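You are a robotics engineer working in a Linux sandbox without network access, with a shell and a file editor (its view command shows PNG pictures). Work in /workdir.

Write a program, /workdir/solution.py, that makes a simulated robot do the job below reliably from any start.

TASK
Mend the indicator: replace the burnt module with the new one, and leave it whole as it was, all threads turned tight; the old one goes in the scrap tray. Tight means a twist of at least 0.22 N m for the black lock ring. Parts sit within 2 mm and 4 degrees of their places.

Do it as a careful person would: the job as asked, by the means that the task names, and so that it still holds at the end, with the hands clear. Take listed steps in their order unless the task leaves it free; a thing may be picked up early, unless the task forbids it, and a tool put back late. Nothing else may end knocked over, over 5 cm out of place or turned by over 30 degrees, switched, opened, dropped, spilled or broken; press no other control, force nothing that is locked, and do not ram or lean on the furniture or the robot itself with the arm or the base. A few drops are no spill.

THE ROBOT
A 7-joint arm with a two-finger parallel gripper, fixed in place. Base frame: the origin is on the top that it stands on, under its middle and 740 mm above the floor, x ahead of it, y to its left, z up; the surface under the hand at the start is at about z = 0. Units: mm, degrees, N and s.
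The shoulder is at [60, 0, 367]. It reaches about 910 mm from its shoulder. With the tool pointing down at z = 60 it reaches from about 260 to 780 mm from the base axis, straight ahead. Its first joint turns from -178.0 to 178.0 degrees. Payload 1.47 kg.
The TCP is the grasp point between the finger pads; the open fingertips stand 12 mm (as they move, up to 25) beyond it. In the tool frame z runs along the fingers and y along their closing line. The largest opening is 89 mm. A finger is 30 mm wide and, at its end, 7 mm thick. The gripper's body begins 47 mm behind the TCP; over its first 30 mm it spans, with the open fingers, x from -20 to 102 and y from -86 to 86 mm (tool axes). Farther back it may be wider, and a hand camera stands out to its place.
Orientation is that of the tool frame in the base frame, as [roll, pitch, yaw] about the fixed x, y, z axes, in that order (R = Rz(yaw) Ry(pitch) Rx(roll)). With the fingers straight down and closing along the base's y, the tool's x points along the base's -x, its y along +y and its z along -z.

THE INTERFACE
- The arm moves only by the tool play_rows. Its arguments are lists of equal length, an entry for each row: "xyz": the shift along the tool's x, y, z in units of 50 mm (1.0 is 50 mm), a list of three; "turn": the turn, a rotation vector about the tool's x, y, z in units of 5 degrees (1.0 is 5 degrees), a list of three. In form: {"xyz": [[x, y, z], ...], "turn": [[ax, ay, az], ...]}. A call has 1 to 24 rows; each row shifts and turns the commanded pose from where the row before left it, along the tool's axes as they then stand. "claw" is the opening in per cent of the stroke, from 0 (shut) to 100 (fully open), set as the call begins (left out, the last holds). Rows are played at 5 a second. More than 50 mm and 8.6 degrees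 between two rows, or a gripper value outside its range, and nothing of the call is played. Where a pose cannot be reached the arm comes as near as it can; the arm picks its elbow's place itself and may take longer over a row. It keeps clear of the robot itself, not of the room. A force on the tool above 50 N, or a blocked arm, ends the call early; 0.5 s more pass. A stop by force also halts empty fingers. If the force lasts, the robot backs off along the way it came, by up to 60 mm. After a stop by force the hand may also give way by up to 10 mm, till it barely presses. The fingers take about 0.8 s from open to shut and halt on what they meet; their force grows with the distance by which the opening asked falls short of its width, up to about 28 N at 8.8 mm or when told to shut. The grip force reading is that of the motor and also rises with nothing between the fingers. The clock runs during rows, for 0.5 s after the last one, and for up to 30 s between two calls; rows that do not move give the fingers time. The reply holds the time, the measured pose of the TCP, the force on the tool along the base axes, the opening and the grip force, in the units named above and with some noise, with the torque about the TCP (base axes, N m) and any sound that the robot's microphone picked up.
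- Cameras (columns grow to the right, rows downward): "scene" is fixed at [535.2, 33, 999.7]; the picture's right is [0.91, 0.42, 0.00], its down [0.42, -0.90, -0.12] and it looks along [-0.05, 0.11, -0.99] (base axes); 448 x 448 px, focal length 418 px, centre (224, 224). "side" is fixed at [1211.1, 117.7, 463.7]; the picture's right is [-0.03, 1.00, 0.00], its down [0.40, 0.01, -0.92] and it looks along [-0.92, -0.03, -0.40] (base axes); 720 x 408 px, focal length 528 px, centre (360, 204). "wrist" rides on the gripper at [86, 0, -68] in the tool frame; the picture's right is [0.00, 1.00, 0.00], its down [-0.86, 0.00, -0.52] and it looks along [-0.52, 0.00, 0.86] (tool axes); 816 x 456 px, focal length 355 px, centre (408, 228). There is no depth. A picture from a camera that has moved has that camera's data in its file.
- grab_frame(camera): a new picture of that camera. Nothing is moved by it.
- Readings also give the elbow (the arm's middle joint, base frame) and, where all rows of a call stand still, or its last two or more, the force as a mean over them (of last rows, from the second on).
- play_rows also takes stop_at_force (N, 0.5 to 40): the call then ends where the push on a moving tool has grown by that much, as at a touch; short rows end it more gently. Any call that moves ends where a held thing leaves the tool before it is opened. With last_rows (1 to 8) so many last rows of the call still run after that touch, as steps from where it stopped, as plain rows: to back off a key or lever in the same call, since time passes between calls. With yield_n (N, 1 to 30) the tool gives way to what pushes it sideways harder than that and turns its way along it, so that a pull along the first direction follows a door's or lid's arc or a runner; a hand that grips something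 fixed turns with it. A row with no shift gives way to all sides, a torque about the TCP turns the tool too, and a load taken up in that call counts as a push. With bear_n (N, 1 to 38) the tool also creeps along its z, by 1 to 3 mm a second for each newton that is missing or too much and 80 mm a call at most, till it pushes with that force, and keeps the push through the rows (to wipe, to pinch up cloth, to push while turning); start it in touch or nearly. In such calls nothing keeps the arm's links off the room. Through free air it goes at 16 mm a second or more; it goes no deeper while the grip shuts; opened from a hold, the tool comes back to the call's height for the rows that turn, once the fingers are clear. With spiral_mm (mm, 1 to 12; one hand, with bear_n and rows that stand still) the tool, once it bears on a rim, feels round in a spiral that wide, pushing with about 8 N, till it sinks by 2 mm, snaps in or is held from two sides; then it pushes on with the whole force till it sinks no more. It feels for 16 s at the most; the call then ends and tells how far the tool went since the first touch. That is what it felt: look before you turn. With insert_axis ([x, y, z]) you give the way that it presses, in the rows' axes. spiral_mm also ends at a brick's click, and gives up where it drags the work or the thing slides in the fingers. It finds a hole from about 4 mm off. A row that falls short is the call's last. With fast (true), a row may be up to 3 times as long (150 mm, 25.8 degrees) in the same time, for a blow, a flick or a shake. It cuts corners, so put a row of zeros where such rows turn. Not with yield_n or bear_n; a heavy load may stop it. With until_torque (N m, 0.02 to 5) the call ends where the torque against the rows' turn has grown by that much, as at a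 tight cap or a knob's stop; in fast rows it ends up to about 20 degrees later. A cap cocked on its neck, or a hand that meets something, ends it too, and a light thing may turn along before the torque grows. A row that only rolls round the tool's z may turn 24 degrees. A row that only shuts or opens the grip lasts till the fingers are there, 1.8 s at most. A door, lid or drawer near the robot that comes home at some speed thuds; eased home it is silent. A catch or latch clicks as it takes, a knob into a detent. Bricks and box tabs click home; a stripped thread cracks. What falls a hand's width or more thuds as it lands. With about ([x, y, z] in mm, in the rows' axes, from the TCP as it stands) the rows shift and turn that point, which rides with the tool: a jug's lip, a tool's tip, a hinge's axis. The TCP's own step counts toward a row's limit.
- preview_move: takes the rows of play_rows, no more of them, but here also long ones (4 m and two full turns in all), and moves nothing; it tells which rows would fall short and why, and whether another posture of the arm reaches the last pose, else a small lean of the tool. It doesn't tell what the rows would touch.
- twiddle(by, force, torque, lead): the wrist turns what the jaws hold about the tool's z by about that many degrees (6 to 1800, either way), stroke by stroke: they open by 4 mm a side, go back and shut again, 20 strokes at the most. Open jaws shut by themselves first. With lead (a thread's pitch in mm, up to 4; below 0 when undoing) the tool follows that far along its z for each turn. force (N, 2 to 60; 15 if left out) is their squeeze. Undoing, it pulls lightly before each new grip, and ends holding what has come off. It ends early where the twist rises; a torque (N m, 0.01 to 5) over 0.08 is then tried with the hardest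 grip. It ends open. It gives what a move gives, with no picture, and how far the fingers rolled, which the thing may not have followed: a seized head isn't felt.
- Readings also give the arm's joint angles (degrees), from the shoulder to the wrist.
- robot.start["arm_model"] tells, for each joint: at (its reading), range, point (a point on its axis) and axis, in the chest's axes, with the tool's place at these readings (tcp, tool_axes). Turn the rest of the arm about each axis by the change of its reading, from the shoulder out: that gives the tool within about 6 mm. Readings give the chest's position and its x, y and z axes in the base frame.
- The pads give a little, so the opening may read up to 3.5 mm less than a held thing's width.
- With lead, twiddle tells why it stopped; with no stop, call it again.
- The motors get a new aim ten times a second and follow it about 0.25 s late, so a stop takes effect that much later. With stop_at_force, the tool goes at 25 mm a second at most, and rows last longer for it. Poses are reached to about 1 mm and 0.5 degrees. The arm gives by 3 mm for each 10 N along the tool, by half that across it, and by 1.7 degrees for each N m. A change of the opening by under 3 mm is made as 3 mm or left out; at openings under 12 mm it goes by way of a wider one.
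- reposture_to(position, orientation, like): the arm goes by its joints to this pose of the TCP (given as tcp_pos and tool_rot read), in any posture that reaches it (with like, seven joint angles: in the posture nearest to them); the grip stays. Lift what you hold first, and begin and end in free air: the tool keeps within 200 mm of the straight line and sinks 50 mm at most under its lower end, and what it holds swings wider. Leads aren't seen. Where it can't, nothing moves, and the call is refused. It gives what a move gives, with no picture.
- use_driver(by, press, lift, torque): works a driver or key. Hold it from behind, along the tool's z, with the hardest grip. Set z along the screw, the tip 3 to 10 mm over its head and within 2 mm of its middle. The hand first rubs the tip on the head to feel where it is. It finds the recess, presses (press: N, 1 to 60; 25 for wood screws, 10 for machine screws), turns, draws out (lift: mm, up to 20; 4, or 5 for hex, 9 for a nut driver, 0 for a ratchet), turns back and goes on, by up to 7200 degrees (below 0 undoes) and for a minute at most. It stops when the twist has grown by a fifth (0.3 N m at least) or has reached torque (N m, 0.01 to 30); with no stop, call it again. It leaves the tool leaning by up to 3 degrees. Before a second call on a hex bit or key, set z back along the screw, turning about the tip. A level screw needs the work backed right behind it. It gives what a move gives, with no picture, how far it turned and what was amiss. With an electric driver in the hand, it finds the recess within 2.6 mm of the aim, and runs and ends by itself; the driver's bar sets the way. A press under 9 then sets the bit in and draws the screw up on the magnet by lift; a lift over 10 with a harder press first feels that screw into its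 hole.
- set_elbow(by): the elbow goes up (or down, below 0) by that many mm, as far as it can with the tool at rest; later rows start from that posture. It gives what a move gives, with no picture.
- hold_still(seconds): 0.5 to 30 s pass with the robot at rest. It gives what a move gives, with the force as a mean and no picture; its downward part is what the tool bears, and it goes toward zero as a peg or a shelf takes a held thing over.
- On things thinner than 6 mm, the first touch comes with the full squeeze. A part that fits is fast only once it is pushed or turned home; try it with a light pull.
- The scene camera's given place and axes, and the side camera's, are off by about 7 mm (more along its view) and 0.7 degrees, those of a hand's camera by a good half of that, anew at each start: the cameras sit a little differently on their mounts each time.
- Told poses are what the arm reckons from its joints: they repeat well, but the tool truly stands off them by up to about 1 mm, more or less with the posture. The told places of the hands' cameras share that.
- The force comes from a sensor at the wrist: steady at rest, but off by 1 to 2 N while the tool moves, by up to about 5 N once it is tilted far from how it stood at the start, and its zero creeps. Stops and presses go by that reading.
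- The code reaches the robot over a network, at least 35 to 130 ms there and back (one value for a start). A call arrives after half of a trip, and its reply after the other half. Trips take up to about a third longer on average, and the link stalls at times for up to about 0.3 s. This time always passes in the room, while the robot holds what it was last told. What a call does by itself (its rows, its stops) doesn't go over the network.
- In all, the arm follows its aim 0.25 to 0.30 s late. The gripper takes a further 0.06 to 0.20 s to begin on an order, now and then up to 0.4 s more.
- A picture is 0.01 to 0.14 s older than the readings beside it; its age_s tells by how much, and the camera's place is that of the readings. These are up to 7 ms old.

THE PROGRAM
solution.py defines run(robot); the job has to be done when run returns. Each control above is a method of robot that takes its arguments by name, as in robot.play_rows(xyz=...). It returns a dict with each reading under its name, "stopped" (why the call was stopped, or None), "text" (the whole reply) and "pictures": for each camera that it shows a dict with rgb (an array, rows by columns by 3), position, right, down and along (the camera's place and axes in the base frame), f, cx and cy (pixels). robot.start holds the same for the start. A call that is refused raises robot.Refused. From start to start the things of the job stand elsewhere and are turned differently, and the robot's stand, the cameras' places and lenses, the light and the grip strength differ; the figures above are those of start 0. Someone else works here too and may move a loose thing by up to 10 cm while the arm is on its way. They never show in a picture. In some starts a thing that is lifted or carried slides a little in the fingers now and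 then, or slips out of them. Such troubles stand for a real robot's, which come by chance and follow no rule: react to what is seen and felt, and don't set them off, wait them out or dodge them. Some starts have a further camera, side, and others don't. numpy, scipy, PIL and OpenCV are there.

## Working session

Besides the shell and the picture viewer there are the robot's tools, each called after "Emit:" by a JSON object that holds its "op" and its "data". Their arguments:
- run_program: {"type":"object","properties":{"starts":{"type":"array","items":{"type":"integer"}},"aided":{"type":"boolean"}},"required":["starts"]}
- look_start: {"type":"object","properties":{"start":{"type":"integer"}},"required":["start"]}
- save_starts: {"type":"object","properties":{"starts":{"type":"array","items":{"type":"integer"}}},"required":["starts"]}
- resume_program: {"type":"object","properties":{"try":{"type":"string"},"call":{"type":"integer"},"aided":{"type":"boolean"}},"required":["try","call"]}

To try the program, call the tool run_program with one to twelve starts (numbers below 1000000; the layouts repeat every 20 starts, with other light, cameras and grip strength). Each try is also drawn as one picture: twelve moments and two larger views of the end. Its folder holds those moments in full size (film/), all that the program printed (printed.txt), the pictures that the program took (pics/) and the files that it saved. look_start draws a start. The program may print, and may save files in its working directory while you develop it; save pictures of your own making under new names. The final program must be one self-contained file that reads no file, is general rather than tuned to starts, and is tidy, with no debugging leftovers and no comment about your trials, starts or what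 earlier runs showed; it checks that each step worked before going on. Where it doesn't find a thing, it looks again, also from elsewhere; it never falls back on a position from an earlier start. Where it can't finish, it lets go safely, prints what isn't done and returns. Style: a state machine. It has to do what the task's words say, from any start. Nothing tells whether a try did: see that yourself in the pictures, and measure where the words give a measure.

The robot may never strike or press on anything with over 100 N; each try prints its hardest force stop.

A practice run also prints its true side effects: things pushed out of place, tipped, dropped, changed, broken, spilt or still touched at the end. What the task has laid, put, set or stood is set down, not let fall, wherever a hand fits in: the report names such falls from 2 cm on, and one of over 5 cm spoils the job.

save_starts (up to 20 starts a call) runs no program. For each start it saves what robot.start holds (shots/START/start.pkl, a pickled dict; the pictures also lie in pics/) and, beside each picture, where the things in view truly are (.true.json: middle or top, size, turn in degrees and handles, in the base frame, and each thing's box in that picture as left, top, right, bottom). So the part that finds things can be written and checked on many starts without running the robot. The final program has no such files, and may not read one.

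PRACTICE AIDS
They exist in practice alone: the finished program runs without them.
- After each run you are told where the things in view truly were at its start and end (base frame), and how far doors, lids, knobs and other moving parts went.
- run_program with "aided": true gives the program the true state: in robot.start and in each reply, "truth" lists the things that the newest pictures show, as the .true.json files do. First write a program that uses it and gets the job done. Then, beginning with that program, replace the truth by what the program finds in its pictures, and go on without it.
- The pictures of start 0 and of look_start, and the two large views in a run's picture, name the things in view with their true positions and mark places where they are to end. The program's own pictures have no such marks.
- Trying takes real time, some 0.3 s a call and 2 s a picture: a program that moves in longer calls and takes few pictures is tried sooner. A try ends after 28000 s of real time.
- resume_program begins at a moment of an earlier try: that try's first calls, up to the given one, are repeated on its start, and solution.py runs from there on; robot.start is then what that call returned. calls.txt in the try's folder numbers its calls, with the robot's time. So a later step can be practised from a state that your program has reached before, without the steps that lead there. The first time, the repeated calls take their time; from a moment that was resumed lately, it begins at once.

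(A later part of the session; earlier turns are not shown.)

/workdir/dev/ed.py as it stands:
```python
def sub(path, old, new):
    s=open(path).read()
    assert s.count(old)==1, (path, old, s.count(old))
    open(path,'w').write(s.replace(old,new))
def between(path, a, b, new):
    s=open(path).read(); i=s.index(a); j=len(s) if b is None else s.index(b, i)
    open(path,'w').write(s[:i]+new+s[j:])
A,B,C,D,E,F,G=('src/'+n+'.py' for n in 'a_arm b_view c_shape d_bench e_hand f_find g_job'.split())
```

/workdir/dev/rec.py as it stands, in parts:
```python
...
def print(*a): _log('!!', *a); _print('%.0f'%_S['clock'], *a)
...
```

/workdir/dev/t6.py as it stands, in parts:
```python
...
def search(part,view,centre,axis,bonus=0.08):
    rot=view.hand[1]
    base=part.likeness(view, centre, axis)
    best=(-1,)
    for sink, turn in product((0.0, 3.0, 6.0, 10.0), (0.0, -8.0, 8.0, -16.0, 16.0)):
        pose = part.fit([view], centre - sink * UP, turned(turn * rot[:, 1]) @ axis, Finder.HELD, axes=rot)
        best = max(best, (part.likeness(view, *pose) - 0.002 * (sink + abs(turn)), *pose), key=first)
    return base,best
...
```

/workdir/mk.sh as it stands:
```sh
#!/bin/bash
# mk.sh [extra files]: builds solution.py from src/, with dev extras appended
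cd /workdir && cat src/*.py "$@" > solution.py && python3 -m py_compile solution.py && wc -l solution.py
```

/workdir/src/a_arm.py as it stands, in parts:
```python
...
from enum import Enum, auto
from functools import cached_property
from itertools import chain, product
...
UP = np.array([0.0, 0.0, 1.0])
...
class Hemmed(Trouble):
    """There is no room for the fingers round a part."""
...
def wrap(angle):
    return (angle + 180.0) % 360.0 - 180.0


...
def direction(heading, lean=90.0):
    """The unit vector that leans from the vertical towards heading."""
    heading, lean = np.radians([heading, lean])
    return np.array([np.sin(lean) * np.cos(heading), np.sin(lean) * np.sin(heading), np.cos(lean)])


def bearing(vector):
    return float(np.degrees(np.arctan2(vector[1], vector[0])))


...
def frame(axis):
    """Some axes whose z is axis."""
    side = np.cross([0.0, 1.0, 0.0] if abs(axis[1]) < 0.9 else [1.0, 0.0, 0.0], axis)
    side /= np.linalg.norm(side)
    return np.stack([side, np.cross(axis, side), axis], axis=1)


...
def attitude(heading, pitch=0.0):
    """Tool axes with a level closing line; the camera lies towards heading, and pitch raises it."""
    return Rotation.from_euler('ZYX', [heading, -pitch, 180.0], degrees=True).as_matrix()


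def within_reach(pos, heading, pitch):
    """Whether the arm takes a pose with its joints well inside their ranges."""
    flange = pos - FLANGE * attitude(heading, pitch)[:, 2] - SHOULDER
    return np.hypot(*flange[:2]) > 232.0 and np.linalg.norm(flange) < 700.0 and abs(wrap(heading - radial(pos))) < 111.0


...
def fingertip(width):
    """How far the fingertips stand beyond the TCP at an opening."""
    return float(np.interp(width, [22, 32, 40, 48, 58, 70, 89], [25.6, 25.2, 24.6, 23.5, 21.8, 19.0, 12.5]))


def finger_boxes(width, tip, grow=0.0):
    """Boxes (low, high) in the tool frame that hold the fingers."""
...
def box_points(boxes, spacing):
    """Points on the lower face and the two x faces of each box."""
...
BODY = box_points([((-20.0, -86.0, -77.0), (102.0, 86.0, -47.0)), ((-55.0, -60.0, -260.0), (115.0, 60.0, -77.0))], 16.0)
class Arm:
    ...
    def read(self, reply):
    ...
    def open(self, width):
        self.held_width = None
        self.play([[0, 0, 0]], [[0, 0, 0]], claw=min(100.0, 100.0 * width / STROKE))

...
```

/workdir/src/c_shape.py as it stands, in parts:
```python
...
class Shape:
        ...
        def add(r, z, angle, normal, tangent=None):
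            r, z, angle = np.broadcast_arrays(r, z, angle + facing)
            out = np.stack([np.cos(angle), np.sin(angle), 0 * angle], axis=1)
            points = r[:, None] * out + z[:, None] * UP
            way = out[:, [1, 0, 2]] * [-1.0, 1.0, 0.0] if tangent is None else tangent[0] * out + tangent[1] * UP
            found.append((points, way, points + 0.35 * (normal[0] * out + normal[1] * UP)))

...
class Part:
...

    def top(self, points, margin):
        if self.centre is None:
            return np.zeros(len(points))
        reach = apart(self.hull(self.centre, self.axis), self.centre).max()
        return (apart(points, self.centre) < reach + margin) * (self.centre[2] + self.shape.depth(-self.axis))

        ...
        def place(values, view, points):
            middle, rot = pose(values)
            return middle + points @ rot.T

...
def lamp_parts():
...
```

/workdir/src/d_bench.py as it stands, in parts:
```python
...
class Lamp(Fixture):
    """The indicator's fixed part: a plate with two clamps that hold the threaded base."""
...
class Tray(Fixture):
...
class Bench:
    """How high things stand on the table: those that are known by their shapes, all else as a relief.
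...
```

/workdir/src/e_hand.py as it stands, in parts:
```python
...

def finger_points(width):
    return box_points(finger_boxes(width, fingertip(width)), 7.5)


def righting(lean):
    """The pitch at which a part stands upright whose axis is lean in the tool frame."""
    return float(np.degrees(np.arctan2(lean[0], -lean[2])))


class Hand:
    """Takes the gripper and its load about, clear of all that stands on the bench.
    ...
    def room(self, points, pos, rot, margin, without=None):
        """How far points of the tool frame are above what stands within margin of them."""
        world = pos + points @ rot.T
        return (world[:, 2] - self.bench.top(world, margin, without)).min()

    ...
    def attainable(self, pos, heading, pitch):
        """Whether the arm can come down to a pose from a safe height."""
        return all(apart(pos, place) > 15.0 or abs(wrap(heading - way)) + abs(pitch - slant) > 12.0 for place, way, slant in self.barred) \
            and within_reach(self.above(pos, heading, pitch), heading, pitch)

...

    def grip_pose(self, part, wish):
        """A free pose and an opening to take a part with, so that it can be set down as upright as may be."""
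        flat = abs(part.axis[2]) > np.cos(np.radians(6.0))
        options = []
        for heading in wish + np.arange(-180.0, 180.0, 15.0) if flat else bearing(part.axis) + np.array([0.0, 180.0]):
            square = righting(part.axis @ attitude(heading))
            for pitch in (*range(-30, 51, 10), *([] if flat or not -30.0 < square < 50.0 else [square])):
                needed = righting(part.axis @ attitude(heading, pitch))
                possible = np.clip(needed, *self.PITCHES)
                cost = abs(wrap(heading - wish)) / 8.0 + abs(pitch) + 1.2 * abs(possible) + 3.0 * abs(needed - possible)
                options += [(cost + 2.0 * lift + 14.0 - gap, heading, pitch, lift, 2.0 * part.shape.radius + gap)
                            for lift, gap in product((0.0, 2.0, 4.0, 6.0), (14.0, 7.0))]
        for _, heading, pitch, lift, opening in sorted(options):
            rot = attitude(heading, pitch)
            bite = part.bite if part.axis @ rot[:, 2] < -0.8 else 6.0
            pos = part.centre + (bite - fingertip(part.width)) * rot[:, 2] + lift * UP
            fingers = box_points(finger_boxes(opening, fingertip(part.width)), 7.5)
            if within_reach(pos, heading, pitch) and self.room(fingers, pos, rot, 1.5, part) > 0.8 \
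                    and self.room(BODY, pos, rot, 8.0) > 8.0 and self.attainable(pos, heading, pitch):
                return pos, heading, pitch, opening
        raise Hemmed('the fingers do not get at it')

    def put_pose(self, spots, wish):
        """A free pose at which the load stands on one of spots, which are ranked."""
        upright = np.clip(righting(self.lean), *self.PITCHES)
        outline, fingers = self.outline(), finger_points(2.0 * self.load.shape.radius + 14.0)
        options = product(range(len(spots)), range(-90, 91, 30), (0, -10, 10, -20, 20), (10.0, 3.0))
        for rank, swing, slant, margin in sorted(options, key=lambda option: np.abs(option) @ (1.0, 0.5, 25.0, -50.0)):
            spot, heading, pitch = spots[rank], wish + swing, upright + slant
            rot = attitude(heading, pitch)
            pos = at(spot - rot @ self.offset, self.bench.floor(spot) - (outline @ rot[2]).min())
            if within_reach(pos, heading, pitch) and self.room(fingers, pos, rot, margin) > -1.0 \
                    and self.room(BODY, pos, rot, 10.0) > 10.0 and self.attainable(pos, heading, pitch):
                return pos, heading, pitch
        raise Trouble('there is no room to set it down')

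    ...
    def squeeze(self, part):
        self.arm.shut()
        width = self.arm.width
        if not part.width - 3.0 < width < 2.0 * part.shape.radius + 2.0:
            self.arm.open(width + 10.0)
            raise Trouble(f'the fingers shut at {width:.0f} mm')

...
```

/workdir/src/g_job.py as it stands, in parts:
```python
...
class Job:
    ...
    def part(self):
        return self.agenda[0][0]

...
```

Emit:
{"op": "run_program", "data": {"starts": [300,301,302,303,304,305,306,307,308,309,310,311]}}

```text
start 300: the program ran to its end; ended at 1308 s after 737 calls; force stops 0; side effects: none; picture: runs/038_start300/film.png
truly, at the start (base frame, mm): new module middle [682.0, 67.0, 11.0], turned -154.0 degrees; amber dome middle [450.0, 70.0, 65.0], turned 180.0 degrees; black lock ring middle [450.0, 70.0, 43.0], turned 180.0 degrees; scrap top [230.0, -20.0, 4.0], turned 180.0 degrees; leaflet middle [405.0, -258.0, 133.0], turned 172.0 degrees; scrap tray middle [230.0, -20.0, 10.0], turned 180.0 degrees
truly, at the end (base frame, mm): new module middle [450.0, 70.0, 51.0], turned -150.0 degrees; amber dome middle [449.0, 70.0, 65.0], turned -98.0 degrees; black lock ring middle [450.0, 70.0, 43.0], turned -146.0 degrees; burnt module middle [251.0, -20.0, 11.0], turned 163.0 degrees; scrap top [230.0, -20.0, 4.0], turned 180.0 degrees; spares tray middle [682.0, 67.0, 10.0], turned -154.0 degrees; scrap tray middle [230.0, -20.0, 10.0], turned 180.0 degrees; leaflet middle [405.0, -258.0, 133.0], turned 172.0 degrees
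pick: the fingers shut at 0 mm
the lock ring has to be taken again
the lock ring does not land where it should
the lock ring does not land where it should
locate: the dome is nowhere to be seen
the lock ring does not land where it should
the lock ring does not land where it should
the indicator is mended

start 301: the program ran to its end; ended at 669 s after 420 calls; force stops 0; side effects: none; picture: runs/038_start301/film.png
truly, at the start (base frame, mm): new module middle [191.0, -401.0, 11.0], turned 5.0 degrees; amber dome middle [400.0, -370.0, 65.0], turned 0.0 degrees; black lock ring middle [400.0, -370.0, 43.0], turned 0.0 degrees; scrap top [620.0, -280.0, 4.0], turned 0.0 degrees; spares tray middle [191.0, -401.0, 10.0], turned 5.0 degrees
truly, at the end (base frame, mm): new module middle [401.0, -370.0, 51.0], turned 29.0 degrees; amber dome middle [400.0, -370.0, 65.0], turned 0.0 degrees; black lock ring middle [400.0, -370.0, 43.0], turned -23.0 degrees; burnt module middle [623.0, -279.0, 11.0], turned 21.0 degrees; scrap top [620.0, -280.0, 4.0], turned 0.0 degrees; leaflet middle [402.0, -104.0, 133.0], turned 1.0 degrees; spares tray middle [191.0, -401.0, 10.0], turned 5.0 degrees; scrap tray middle [620.0, -280.0, 10.0], turned 0.0 degrees
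the indicator is mended

start 302: the program ran to its end; ended at 653 s after 422 calls; force stops 0; side effects: none; picture: runs/038_start302/film.png
truly, at the start (base frame, mm): new module middle [678.0, -21.0, 11.0], turned -158.0 degrees; amber dome middle [450.0, -30.0, 65.0], turned 180.0 degrees; black lock ring middle [450.0, -30.0, 43.0], turned 180.0 degrees; scrap top [230.0, -120.0, 4.0], turned 180.0 degrees; spares tray middle [678.0, -21.0, 10.0], turned -158.0 degrees
truly, at the end (base frame, mm): new module middle [450.0, -30.0, 51.0], turned -160.0 degrees; amber dome middle [450.0, -31.0, 65.0], turned -179.0 degrees; black lock ring middle [450.0, -30.0, 43.0], turned 151.0 degrees; burnt module middle [227.0, -117.0, 11.0], turned -180.0 degrees; scrap top [230.0, -120.0, 4.0], turned 180.0 degrees; spares tray middle [678.0, -21.0, 10.0], turned -158.0 degrees; scrap tray middle [230.0, -120.0, 10.0], turned 180.0 degrees; leaflet middle [327.0, -358.0, 133.0], turned -175.0 degrees
the indicator is mended

start 303: the program ran to its end; ended at 644 s after 403 calls; force stops 0; side effects: none; picture: runs/038_start303/film.png
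truly, at the start (base frame, mm): new module middle [732.0, 13.0, 11.0], turned -179.0 degrees; amber dome middle [550.0, 70.0, 65.0], turned 180.0 degrees; black lock ring middle [550.0, 70.0, 43.0], turned 180.0 degrees; scrap top [330.0, -20.0, 4.0], turned 180.0 degrees
truly, at the end (base frame, mm): new module middle [549.0, 70.0, 51.0], turned -157.0 degrees; amber dome middle [550.0, 69.0, 65.0], turned 179.0 degrees; black lock ring middle [550.0, 70.0, 43.0], turned 152.0 degrees; burnt module middle [326.0, -20.0, 11.0], turned 168.0 degrees; scrap top [330.0, -20.0, 4.0], turned 180.0 degrees; spares tray middle [732.0, 13.0, 10.0], turned -179.0 degrees; scrap tray middle [330.0, -20.0, 10.0], turned 180.0 degrees; leaflet middle [441.0, -255.0, 133.0], turned -175.0 degrees
the indicator is mended

start 304: the program ran to its end; ended at 690 s after 425 calls; force stops 0; side effects: none; picture: runs/038_start304/film.png
truly, at the start (base frame, mm): new module middle [657.0, -25.0, 11.0], turned -156.0 degrees; amber dome middle [500.0, 20.0, 65.0], turned 180.0 degrees; black lock ring middle [500.0, 20.0, 43.0], turned 180.0 degrees; scrap top [280.0, -70.0, 4.0], turned 180.0 degrees
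truly, at the end (base frame, mm): new module middle [500.0, 19.0, 51.0], turned -150.0 degrees; amber dome middle [500.0, 20.0, 65.0], turned 180.0 degrees; black lock ring middle [500.0, 20.0, 43.0], turned 150.0 degrees; burnt module middle [279.0, -69.0, 11.0], turned -142.0 degrees; scrap top [280.0, -70.0, 4.0], turned 180.0 degrees; spares tray middle [657.0, -25.0, 10.0], turned -156.0 degrees; leaflet middle [405.0, -247.0, 133.0], turned 179.0 degrees; scrap tray middle [280.0, -70.0, 10.0], turned 180.0 degrees
the indicator is mended

start 305: the program ran to its end; ended at 691 s after 422 calls; force stops 0; side effects: none; picture: runs/038_start305/film.png
truly, at the start (base frame, mm): new module middle [782.0, 29.0, 11.0], turned 167.0 degrees; amber dome middle [550.0, 70.0, 65.0], turned 180.0 degrees; black lock ring middle [550.0, 70.0, 43.0], turned 180.0 degrees; scrap top [330.0, -20.0, 4.0], turned 180.0 degrees; leaflet middle [534.0, -216.0, 133.0], turned 173.0 degrees; scrap tray middle [330.0, -20.0, 10.0], turned 180.0 degrees
truly, at the end (base frame, mm): new module middle [551.0, 69.0, 51.0], turned 173.0 degrees; amber dome middle [550.0, 69.0, 65.0], turned 179.0 degrees; black lock ring middle [550.0, 70.0, 43.0], turned 155.0 degrees; burnt module middle [330.0, -22.0, 11.0], turned -135.0 degrees; scrap top [330.0, -20.0, 4.0], turned 180.0 degrees; leaflet middle [534.0, -216.0, 133.0], turned 173.0 degrees; spares tray middle [782.0, 29.0, 10.0], turned 167.0 degrees; scrap tray middle [330.0, -20.0, 10.0], turned 180.0 degrees
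the new module has to be taken again
the indicator is mended

start 306: the program ran to its end; ended at 677 s after 409 calls; force stops 0; side effects: none; picture: runs/038_start306/film.png
truly, at the start (base frame, mm): new module middle [732.0, 0.0, 11.0], turned 162.0 degrees; amber dome middle [550.0, 120.0, 65.0], turned 180.0 degrees; black lock ring middle [550.0, 120.0, 43.0], turned 180.0 degrees; scrap top [330.0, 30.0, 4.0], turned 180.0 degrees; leaflet middle [483.0, -216.0, 133.0], turned 175.0 degrees; scrap tray middle [330.0, 30.0, 10.0], turned 180.0 degrees
truly, at the end (base frame, mm): new module middle [550.0, 120.0, 51.0], turned 176.0 degrees; amber dome middle [550.0, 120.0, 65.0], turned -178.0 degrees; black lock ring middle [550.0, 120.0, 43.0], turned 157.0 degrees; burnt module middle [328.0, 28.0, 11.0], turned 172.0 degrees; scrap top [330.0, 30.0, 4.0], turned 180.0 degrees; spares tray middle [732.0, 0.0, 10.0], turned 162.0 degrees; scrap tray middle [330.0, 30.0, 10.0], turned 180.0 degrees; leaflet middle [483.0, -216.0, 133.0], turned 175.0 degrees
the indicator is mended

start 307: the program ran to its end; ended at 897 s after 623 calls; force stops 0; side effects: none; picture: runs/038_start307/film.png
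truly, at the start (base frame, mm): new module middle [692.0, 61.0, 11.0], turned -172.0 degrees; amber dome middle [500.0, 120.0, 65.0], turned 180.0 degrees; black lock ring middle [500.0, 120.0, 43.0], turned 180.0 degrees; scrap top [280.0, 30.0, 4.0], turned 180.0 degrees; scrap tray middle [280.0, 30.0, 10.0], turned 180.0 degrees
truly, at the end (base frame, mm): new module middle [500.0, 121.0, 51.0], turned -156.0 degrees; amber dome middle [500.0, 120.0, 65.0], turned 180.0 degrees; black lock ring middle [500.0, 120.0, 43.0], turned 142.0 degrees; burnt module middle [302.0, 32.0, 11.0], turned 173.0 degrees; scrap top [280.0, 30.0, 4.0], turned 180.0 degrees; spares tray middle [692.0, 61.0, 10.0], turned -172.0 degrees; leaflet middle [487.0, -167.0, 133.0], turned -174.0 degrees; scrap tray middle [280.0, 30.0, 10.0], turned 180.0 degrees
the new module has to be taken again
the new module has to be taken again
the new module has to be taken again
the new module has to be taken again
the new module has to be taken again
the new module has to be taken again
the indicator is mended

start 308: the program ran to its end; ended at 674 s after 419 calls; force stops 0; side effects: none; picture: runs/038_start308/film.png
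truly, at the start (base frame, mm): new module middle [594.0, 9.0, 11.0], turned 150.0 degrees; amber dome middle [450.0, 70.0, 65.0], turned 180.0 degrees; black lock ring middle [450.0, 70.0, 43.0], turned 180.0 degrees; scrap top [230.0, -20.0, 4.0], turned 180.0 degrees; leaflet middle [475.0, -248.0, 133.0], turned -172.0 degrees; scrap tray middle [230.0, -20.0, 10.0], turned 180.0 degrees; spares tray middle [594.0, 9.0, 10.0], turned 150.0 degrees
truly, at the end (base frame, mm): new module middle [450.0, 70.0, 51.0], turned 159.0 degrees; amber dome middle [450.0, 70.0, 65.0], turned 180.0 degrees; black lock ring middle [450.0, 70.0, 43.0], turned 155.0 degrees; burnt module middle [255.0, -20.0, 11.0], turned 163.0 degrees; scrap top [230.0, -20.0, 4.0], turned 180.0 degrees; spares tray middle [594.0, 9.0, 10.0], turned 150.0 degrees; scrap tray middle [230.0, -20.0, 10.0], turned 180.0 degrees; leaflet middle [475.0, -248.0, 133.0], turned -172.0 degrees
the indicator is mended

start 309: the program ran to its end; ended at 672 s after 413 calls; force stops 0; side effects: none; picture: runs/038_start309/film.png
truly, at the start (base frame, mm): new module middle [323.0, 640.0, 11.0], turned -112.0 degrees; amber dome middle [280.0, 450.0, 65.0], turned -90.0 degrees; black lock ring middle [280.0, 450.0, 43.0], turned -90.0 degrees; scrap top [370.0, 230.0, 4.0], turned -90.0 degrees; leaflet middle [558.0, 441.0, 133.0], turned -90.0 degrees; scrap tray middle [370.0, 230.0, 10.0], turned -90.0 degrees; spares tray middle [323.0, 640.0, 10.0], turned -112.0 degrees
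truly, at the end (base frame, mm): new module middle [280.0, 450.0, 51.0], turned -116.0 degrees; amber dome middle [280.0, 450.0, 65.0], turned -90.0 degrees; black lock ring middle [280.0, 450.0, 43.0], turned -114.0 degrees; burnt module middle [373.0, 209.0, 11.0], turned -57.0 degrees; scrap top [370.0, 230.0, 4.0], turned -90.0 degrees; spares tray middle [323.0, 640.0, 10.0], turned -112.0 degrees; leaflet middle [558.0, 441.0, 133.0], turned -90.0 degrees; scrap tray middle [370.0, 230.0, 10.0], turned -90.0 degrees
the indicator is mended

start 310: the program ran to its end; ended at 1268 s after 724 calls; force stops 0; side effects: none; picture: runs/038_start310/film.png
truly, at the start (base frame, mm): new module middle [652.0, -40.0, 11.0], turned 169.0 degrees; amber dome middle [500.0, 20.0, 65.0], turned 180.0 degrees; black lock ring middle [500.0, 20.0, 43.0], turned 180.0 degrees; scrap top [280.0, -70.0, 4.0], turned 180.0 degrees; spares tray middle [652.0, -40.0, 10.0], turned 169.0 degrees
truly, at the end (base frame, mm): new module middle [591.0, -18.0, 11.0], turned -108.0 degrees; reflector cup middle [500.0, -80.0, 12.0], turned -174.0 degrees; white diffuser middle [400.0, 210.0, 8.0], turned 164.0 degrees; amber dome middle [620.0, 141.0, 21.0], turned 164.0 degrees; black lock ring middle [500.0, 150.0, 8.0], turned -2.0 degrees; burnt module middle [279.0, -70.0, 11.0], turned 127.0 degrees; scrap top [280.0, -70.0, 4.0], turned 180.0 degrees; spares tray middle [652.0, -40.0, 10.0], turned 169.0 degrees; scrap tray middle [280.0, -70.0, 10.0], turned 180.0 degrees; leaflet middle [579.0, -278.0, 133.0], turned 178.0 degrees
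pick: the fingers shut at 0 mm
seat: it slipped out of the fingers
pick: the fingers do not get at it
pick: the fingers do not get at it
pick: the fingers do not get at it
pick: the fingers do not get at it
pick: the fingers do not get at it
pick: the fingers do not get at it
pick: the fingers do not get at it
pick: the fingers do not get at it
pick: the fingers do not get at it
not done: seat the new module
not done: seat the reflector
not done: seat the diffuser
not done: seat the dome
not done: seat the lock ring
not done: the lock ring is not seen to be home and tight

start 311: the program ran to its end; ended at 700 s after 433 calls; force stops 0; side effects: none; picture: runs/038_start311/film.png
truly, at the start (base frame, mm): new module middle [626.0, -100.0, 11.0], turned 155.0 degrees; amber dome middle [450.0, -30.0, 65.0], turned 180.0 degrees; black lock ring middle [450.0, -30.0, 43.0], turned 180.0 degrees; scrap top [230.0, -120.0, 4.0], turned 180.0 degrees; leaflet middle [475.0, -316.0, 133.0], turned -176.0 degrees; scrap tray middle [230.0, -120.0, 10.0], turned 180.0 degrees; spares tray middle [626.0, -100.0, 10.0], turned 155.0 degrees
truly, at the end (base frame, mm): new module middle [450.0, -31.0, 51.0], turned 161.0 degrees; amber dome middle [450.0, -31.0, 65.0], turned -179.0 degrees; black lock ring middle [450.0, -30.0, 43.0], turned 156.0 degrees; burnt module middle [228.0, -121.0, 11.0], turned -180.0 degrees; scrap top [230.0, -120.0, 4.0], turned 180.0 degrees; spares tray middle [626.0, -100.0, 10.0], turned 155.0 degrees; leaflet middle [475.0, -316.0, 133.0], turned -176.0 degrees; scrap tray middle [230.0, -120.0, 10.0], turned 180.0 degrees
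the indicator is mended
```

```bash
cd /workdir; ls runs/038_start310/pics | wc -l; ls runs/038_start307/pics | wc -l; ls runs/038_start300/pics | wc -l; cat > /tmp/v.py <<'E'
import cv2,glob,numpy as np,sys
def mont(fs,cols,box,k,path='/tmp/a.png'):
    ims=[]
    for f in fs:
        im=cv2.imread(f)[box[1]:box[3],box[0]:box[2]]; im=cv2.resize(im,None,fx=k,fy=k,interpolation=cv2.INTER_AREA); cv2.putText(im,f.split('/')[1][-3:]+' '+f.split('/')[-1][:4],(3,12),0,.45,(0,255,255),1); ims.append(im)
    while len(ims)%cols: ims.append(0*ims[0])
    cv2.imwrite(path,np.vstack([np.hstack(ims[i:i+cols]) for i in range(0,len(ims),cols)]))
P=lambda r: sorted(glob.glob(f'runs/{r}/pics/*wrist.png'))
if __name__=='__main__':
    a=P('038_start310'); b=P('038_start307'); print(len(a),len(b))
    mont(a[-3:-1]+b[30:46],6,(258,60,558,360),.62)
E
python3 /tmp/v.py; cp /tmp/v.py dev/pm.py
```

```text
372
174
252
184 85
```

View /tmp/a.png

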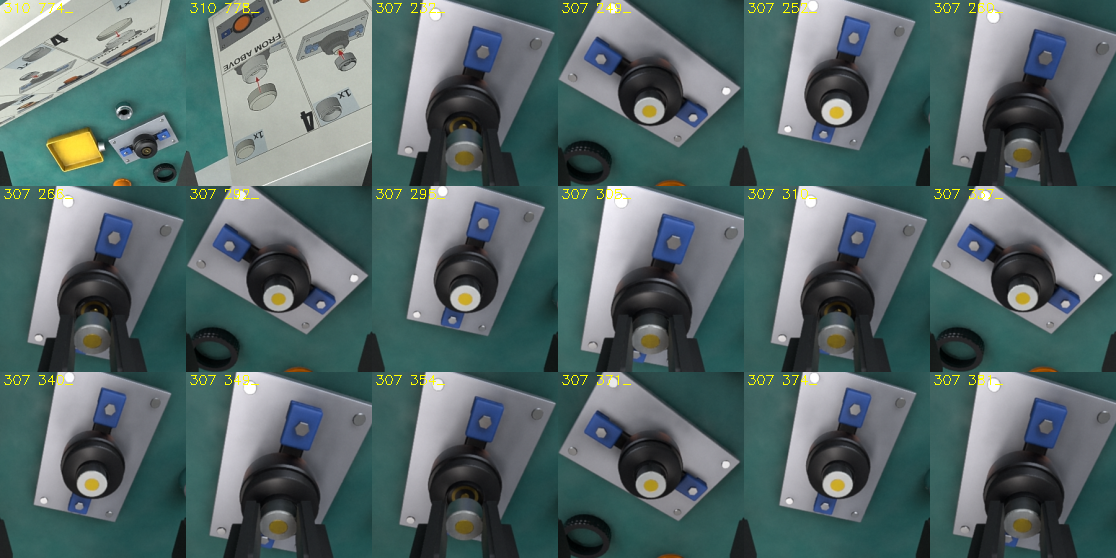

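```bash
cd /workdir; python3 - <<'E'
exec(open('dev/ed.py').read())
between(E, "    def grip_pose(self", "    def put_pose(self", '''    def grips(self, part, wish):
        """Ways to take a part, as cost, heading and pitch: the cheapest lets it be set down most nearly upright.

        One that lies on its side may also be taken by its ends, which merely gets it out of a tight place."""
        flat = abs(part.axis[2]) > np.cos(np.radians(6.0))
        for heading in wish + np.arange(-180.0, 180.0, 15.0) if flat else bearing(part.axis) + np.array([0.0, 180.0]):
            square = righting(part.axis @ attitude(heading))
            for pitch in (*range(-30, 51, 10), *([] if flat or not -30.0 < square < 50.0 else [square])):
                needed = righting(part.axis @ attitude(heading, pitch))
                possible = np.clip(needed, *self.PITCHES)
                yield abs(wrap(heading - wish)) / 8.0 + abs(pitch) + 1.2 * abs(possible) + 3.0 * abs(needed - possible), heading, pitch
        if abs(part.axis[2]) < 0.2:
            for side, pitch in product((-90.0, 90.0), range(-30, 51, 10)):
                yield 1000.0 + abs(pitch), bearing(part.axis) + side, pitch

    def grip_pose(self, part, wish):
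        """A free pose and an opening to take a part with; where room is short, higher up or off the fingers' middle."""
        tip, options = fingertip(part.width), []
        for cost, heading, pitch in self.grips(part, wish):
            rot = attitude(heading, pitch)
            bite = part.bite if part.axis @ rot[:, 2] < -0.8 else 6.0
            lifts = np.arange(0.0, 11.0 if part.endwise(rot) else 7.0, 2.0)
            for lift, gap, shift in product(lifts, (14.0, 7.0), (0.0, -5.0, 5.0, -10.0, 10.0)):
                pos = part.centre + rot @ (shift, 0.0, bite - tip) + lift * UP
                options.append((cost + 2.0 * lift - gap + 10.0 * abs(shift), pos, heading, pitch, part.span(rot)[1] + gap))
        for _, pos, heading, pitch, opening in sorted(options, key=first):
            rot = attitude(heading, pitch)
            if within_reach(pos, heading, pitch) and self.room(finger_points(opening, tip), pos, rot, 1.5, part) > 0.8 \\
                    and self.room(BODY, pos, rot, 8.0) > 8.0 and self.attainable(pos, heading, pitch):
                return pos, heading, pitch, opening
        raise Hemmed('the fingers do not get at it')

''')
sub(E, '''def finger_points(width):
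    return box_points(finger_boxes(width, fingertip(width)), 7.5)
''', '''@cache
def finger_points(width, tip=None):
    return box_points(finger_boxes(width, tip or fingertip(width)), 7.5)
''')
sub(A, "from functools import cached_property", "from functools import cache, cached_property")
sub(E, '''        width = self.arm.width
        if not part.width - 3.0 < width < 2.0 * part.shape.radius + 2.0:''', '''        width, (least, most) = self.arm.width, part.span(self.arm.rot)
        if not least - 3.0 < width < most + 2.0:''')
sub(C, '''    def top(self, points, margin):
        if self.centre is None:''', '''    def endwise(self, rot):
        """Whether jaws with these tool axes meet its ends."""
        return abs(self.axis @ rot[:, 1]) > 0.7

    def span(self, rot):
        """The least and the most that it measures between jaws with these tool axes."""
        return (self.shape.height, self.shape.height + 1.0) if self.endwise(rot) else (self.width, 2.0 * self.shape.radius)

    def top(self, points, margin):
        if self.centre is None:''')
sub(E, '''    """The pitch at which a part stands upright whose axis is lean in the tool frame."""
    return float(np.degrees(np.arctan2(lean[0], -lean[2])))''', '''    """The pitch at which a part stands upright whose axis is lean in the tool frame; there is none if it is held by its ends."""
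    return float(np.degrees(np.arctan2(lean[0], -lean[2]))) if abs(lean[1]) < 0.7 else np.inf''')
sub(E, "        upright = np.clip(righting(self.lean), *self.PITCHES)\n", "        upright = np.clip(np.nan_to_num(righting(self.lean), posinf=0.0), *self.PITCHES)\n")
E
cat > /tmp/v.py <<'E'
exec(open('/workdir/dev/lib.py').read())
parts=lamp_parts(); P=dict(zip('nbrfdg',parts)); lamp=Lamp(P['d']); lamp.pose=np.array([500,20,0.]); trays=(Tray('s','red'),Tray('y','yellow')); trays[1].pose=np.array([652,-40,169.])
b=Bench(lamp,trays,parts); b.relief[:]=0; b.padded[:]=0; h=Hand(None,b); h.attainable=lambda *a: True
p=P['n']; p.centre=np.array([591,-18,11.])
for hd in (-18,-60,-108,162,72):
    p.axis=direction(hd); t=time.time()
    try: r=h.grip_pose(p,0.0); print(hd,r,p.endwise(attitude(r[1],r[2])),'%.1fs'%(time.time()-t))
    except Trouble as e: print(hd,e,'%.1fs'%(time.time()-t))
p.axis=UP; p.centre=np.array([591,-18,6.7]); t=time.time()
try: print(h.grip_pose(p,0.0),time.time()-t)
except Trouble as e: print(e,time.time()-t)
E
python3 /tmp/v.py; ./mk.sh dev/rec.py
```

```text
-18 (array([592.08, -18.35,  38.97]), np.float64(-18.0), -30, np.float64(36.0)) False 0.0s
-60 the fingers do not get at it 0.3s
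-108 (array([582.66, -15.29,  39.23]), -18.0, 40, np.float64(21.4)) True 0.3s
162 (array([584.87, -16.01,  38.04]), np.float64(342.0), -10, np.float64(29.0)) False 0.1s
72 (array([582.66, -15.29,  39.23]), -18.0, 40, np.float64(21.4)) True 0.3s
(array([581.34, -15.41,  31.6 ]), np.float64(-15.0), 0, np.float64(36.0)) 0.48515939712524414
1659 solution.py
```

Emit:
{"op": "run_program", "data": {"starts": [300,307,310], "aided": true}}

```text
start 300: the program ran to its end; ended at 663 s after 418 calls; force stops 0; side effects: none; picture: runs/039_start300/film.png
truly, at the start (base frame, mm): new module middle [682.0, 67.0, 11.0], turned -154.0 degrees; amber dome middle [450.0, 70.0, 65.0], turned 180.0 degrees; black lock ring middle [450.0, 70.0, 43.0], turned 180.0 degrees; scrap top [230.0, -20.0, 4.0], turned 180.0 degrees; leaflet middle [405.0, -258.0, 133.0], turned 172.0 degrees; scrap tray middle [230.0, -20.0, 10.0], turned 180.0 degrees
truly, at the end (base frame, mm): new module middle [450.0, 70.0, 51.0], turned -150.0 degrees; amber dome middle [450.0, 70.0, 65.0], turned 179.0 degrees; black lock ring middle [450.0, 70.0, 43.0], turned 153.0 degrees; burnt module middle [252.0, -20.0, 11.0], turned 163.0 degrees; scrap top [230.0, -20.0, 4.0], turned 180.0 degrees; spares tray middle [682.0, 67.0, 10.0], turned -154.0 degrees; scrap tray middle [230.0, -20.0, 10.0], turned 180.0 degrees; leaflet middle [405.0, -258.0, 133.0], turned 172.0 degrees
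663 the indicator is mended

start 307: the program ran to its end; ended at 1593 s after 1267 calls; force stops 0; side effects: none; picture: runs/039_start307/film.png
truly, at the start (base frame, mm): new module middle [692.0, 61.0, 11.0], turned -172.0 degrees; amber dome middle [500.0, 120.0, 65.0], turned 180.0 degrees; black lock ring middle [500.0, 120.0, 43.0], turned 180.0 degrees; scrap top [280.0, 30.0, 4.0], turned 180.0 degrees; scrap tray middle [280.0, 30.0, 10.0], turned 180.0 degrees
truly, at the end (base frame, mm): new module middle [500.0, 120.0, 51.0], turned -154.0 degrees; reflector cup middle [440.0, 350.0, 12.0], turned 167.0 degrees; white diffuser middle [611.0, 230.0, 8.0], turned 166.0 degrees; amber dome middle [381.0, 241.0, 21.0], turned 166.0 degrees; black lock ring middle [501.0, 250.0, 8.0], turned -4.0 degrees; burnt module middle [301.0, 31.0, 11.0], turned 174.0 degrees; scrap top [280.0, 30.0, 4.0], turned 180.0 degrees; spares tray middle [692.0, 61.0, 10.0], turned -172.0 degrees; leaflet middle [487.0, -167.0, 133.0], turned -174.0 degrees; scrap tray middle [280.0, 30.0, 10.0], turned 180.0 degrees
352 the new module has to be taken again
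391 the new module has to be taken again
446 the new module has to be taken again
493 the new module has to be taken again
538 the new module has to be taken again
593 the new module has to be taken again
648 the new module has to be taken again
688 the new module has to be taken again
743 the new module has to be taken again
795 the new module has to be taken again
848 the new module has to be taken again
903 the new module has to be taken again
944 the new module has to be taken again
988 the new module has to be taken again
1025 the new module has to be taken again
1075 the new module has to be taken again
1122 the new module has to be taken again
1169 the new module has to be taken again
1210 the new module has to be taken again
1258 the new module has to be taken again
1314 the new module has to be taken again
1365 the new module has to be taken again
1409 the new module has to be taken again
1454 the new module has to be taken again
1498 the new module has to be taken again
1543 the new module has to be taken again
1590 the new module has to be taken again
1593 not done: seat the new module
1593 not done: seat the reflector
1593 not done: seat the diffuser
1593 not done: seat the dome
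1593 not done: seat the lock ring
1593 not done: the lock ring is not seen to be home and tight

start 310: the program ran to its end; ended at 662 s after 421 calls; force stops 0; side effects: none; picture: runs/039_start310/film.png
truly, at the start (base frame, mm): new module middle [652.0, -40.0, 11.0], turned 169.0 degrees; amber dome middle [500.0, 20.0, 65.0], turned 180.0 degrees; black lock ring middle [500.0, 20.0, 43.0], turned 180.0 degrees; scrap top [280.0, -70.0, 4.0], turned 180.0 degrees; spares tray middle [652.0, -40.0, 10.0], turned 169.0 degrees
truly, at the end (base frame, mm): new module middle [500.0, 19.0, 51.0], turned 175.0 degrees; amber dome middle [501.0, 19.0, 65.0], turned 179.0 degrees; black lock ring middle [500.0, 20.0, 43.0], turned 157.0 degrees; burnt module middle [281.0, -70.0, 11.0], turned 129.0 degrees; scrap top [280.0, -70.0, 4.0], turned 180.0 degrees; spares tray middle [652.0, -40.0, 10.0], turned 169.0 degrees; scrap tray middle [280.0, -70.0, 10.0], turned 180.0 degrees; leaflet middle [579.0, -278.0, 133.0], turned 178.0 degrees
662 the indicator is mended
```

```bash
cd /workdir; ./mk.sh
```

```text
1582 solution.py
```

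```bash
cd /workdir; grep -E "study new module" runs/039_start307/log.txt | sed -E 's/-> \[[^]]*\] #/#/; s/ +/ /g' | cut -c1-135 | head -8; grep -E "  cal " runs/039_start307/log.txt | tail -1 | cut -c1-170; cat > dev/t_seat.py <<'E'
import re,glob,collections,numpy as np
d=collections.defaultdict(list)
for f in sorted(glob.glob('runs/03*/log.txt')):
    lamp=None; seen=set()
    for line in open(f):
        m=re.search(r"cal .* score \S+ \[(.*?)\]",line)
        if m: lamp=np.array(m.group(1).split(),float)
        m=re.search(r"study (.*) like (\S+)/(\S+) n\d+ raw \[(.*?)\] tilt (\S+) .* #(\d+) T \(\[(.*)\], 'tilt', (\d+)", line)
        if m and lamp is not None:
            raw=np.array(m.group(4).split(),float); t=np.array(eval(m.group(7)))
            z={'new module':50.7,'reflector':56,'diffuser':69.85,'dome':65.5,'lock ring':48 if t[2]>45 else 43}.get(m.group(1),0)
            if abs(t[2]-z)<1 and int(m.group(8))<2 and np.linalg.norm(t[:2]-lamp[:2])<3 and (m.group(1),z) not in seen:
                seen.add((m.group(1),z)); d[m.group(1),z].append((np.linalg.norm(raw[:2]-lamp[:2]),raw[2]-z,float(m.group(5))))
for k,v in d.items():
    v=np.array(v); print(k,len(v),*['%s %s'%(n,np.percentile(v[:,i],[0,50,90,100]).round(1)) for i,n in enumerate(('xy','dz','tilt'))])
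E
python3 dev/t_seat.py
```

```text
 309.2 study new module like 0.83/0.83 n4 raw [692.01 61.46 12.69] tilt 0.0 #28 T ([692.0, 61.0, 11.0], 'tilt', 0, 'yaw', -172.0)
 351.8 study new module like 0.96/0.96 n4 raw [500.26 119.97 52.92] tilt 2.9 #32 T ([500.0, 120.0, 51.0], 'tilt', 0, 'yaw', -159.0)
 391.3 study new module like 0.93/0.93 n4 raw [499.81 120.61 52.67] tilt 3.0 #36 T ([500.0, 121.0, 51.0], 'tilt', 0, 'yaw', -158.0)
 446.4 study new module like 0.93/0.93 n4 raw [500.05 120.49 52.79] tilt 3.0 #40 T ([500.0, 120.0, 51.0], 'tilt', 0, 'yaw', -157.0)
 493.2 study new module like 0.93/0.93 n4 raw [499.59 120.58 52.6 ] tilt 3.2 #44 T ([500.0, 120.0, 51.0], 'tilt', 0, 'yaw', -156.0)
 538.5 study new module like 0.93/0.93 n4 raw [500.16 120.6 52.64] tilt 3.0 #48 T ([500.0, 121.0, 51.0], 'tilt', 0, 'yaw', -156.0)
 593.1 study new module like 0.91/0.91 n4 raw [499.56 120.24 52.63] tilt 2.7 #52 T ([499.0, 120.0, 51.0], 'tilt', 0, 'yaw', -156.0)
 648.3 study new module like 0.93/0.93 n4 raw [500.52 120.6 53.02] tilt 2.9 #56 T ([500.0, 121.0, 51.0], 'tilt', 0, 'yaw', -155.0)
  39.9   cal [-1.12  2.05 -5.36 -0.26 -0.1   0.02] score 0.93 [499.92 120.35  -0.23] ([500.0, 120.0, 65.0], 'tilt', 0, 'yaw', 180.0)
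('new module', 50.7) 40 xy [0.1 0.5 0.7 0.9] dz [0.4 0.8 1.  2.2] tilt [0.2 3.  3.7 4.2]
('reflector', 56) 37 xy [0.1 0.5 0.8 1.3] dz [-0.7  0.   0.6  0.9] tilt [0.  0.7 1.3 2.3]
('diffuser', 69.85) 34 xy [0.1 0.4 0.7 0.8] dz [-0.6 -0.   0.3  0.5] tilt [0.  0.4 0.8 1. ]
('dome', 65.5) 40 xy [0.1 0.5 1.2 1.8] dz [-0.7  0.   0.2  0.4] tilt [0.  0.4 0.8 1.2]
('lock ring', 48) 37 xy [0.1 0.3 0.5 0.7] dz [-0.8  0.   0.5  0.7] tilt [0.1 1.5 2.2 2.6]
('lock ring', 43) 31 xy [0.  0.3 0.5 0.6] dz [-0.7 -0.   0.5  0.7] tilt [0.3 1.5 2.  2.7]
```

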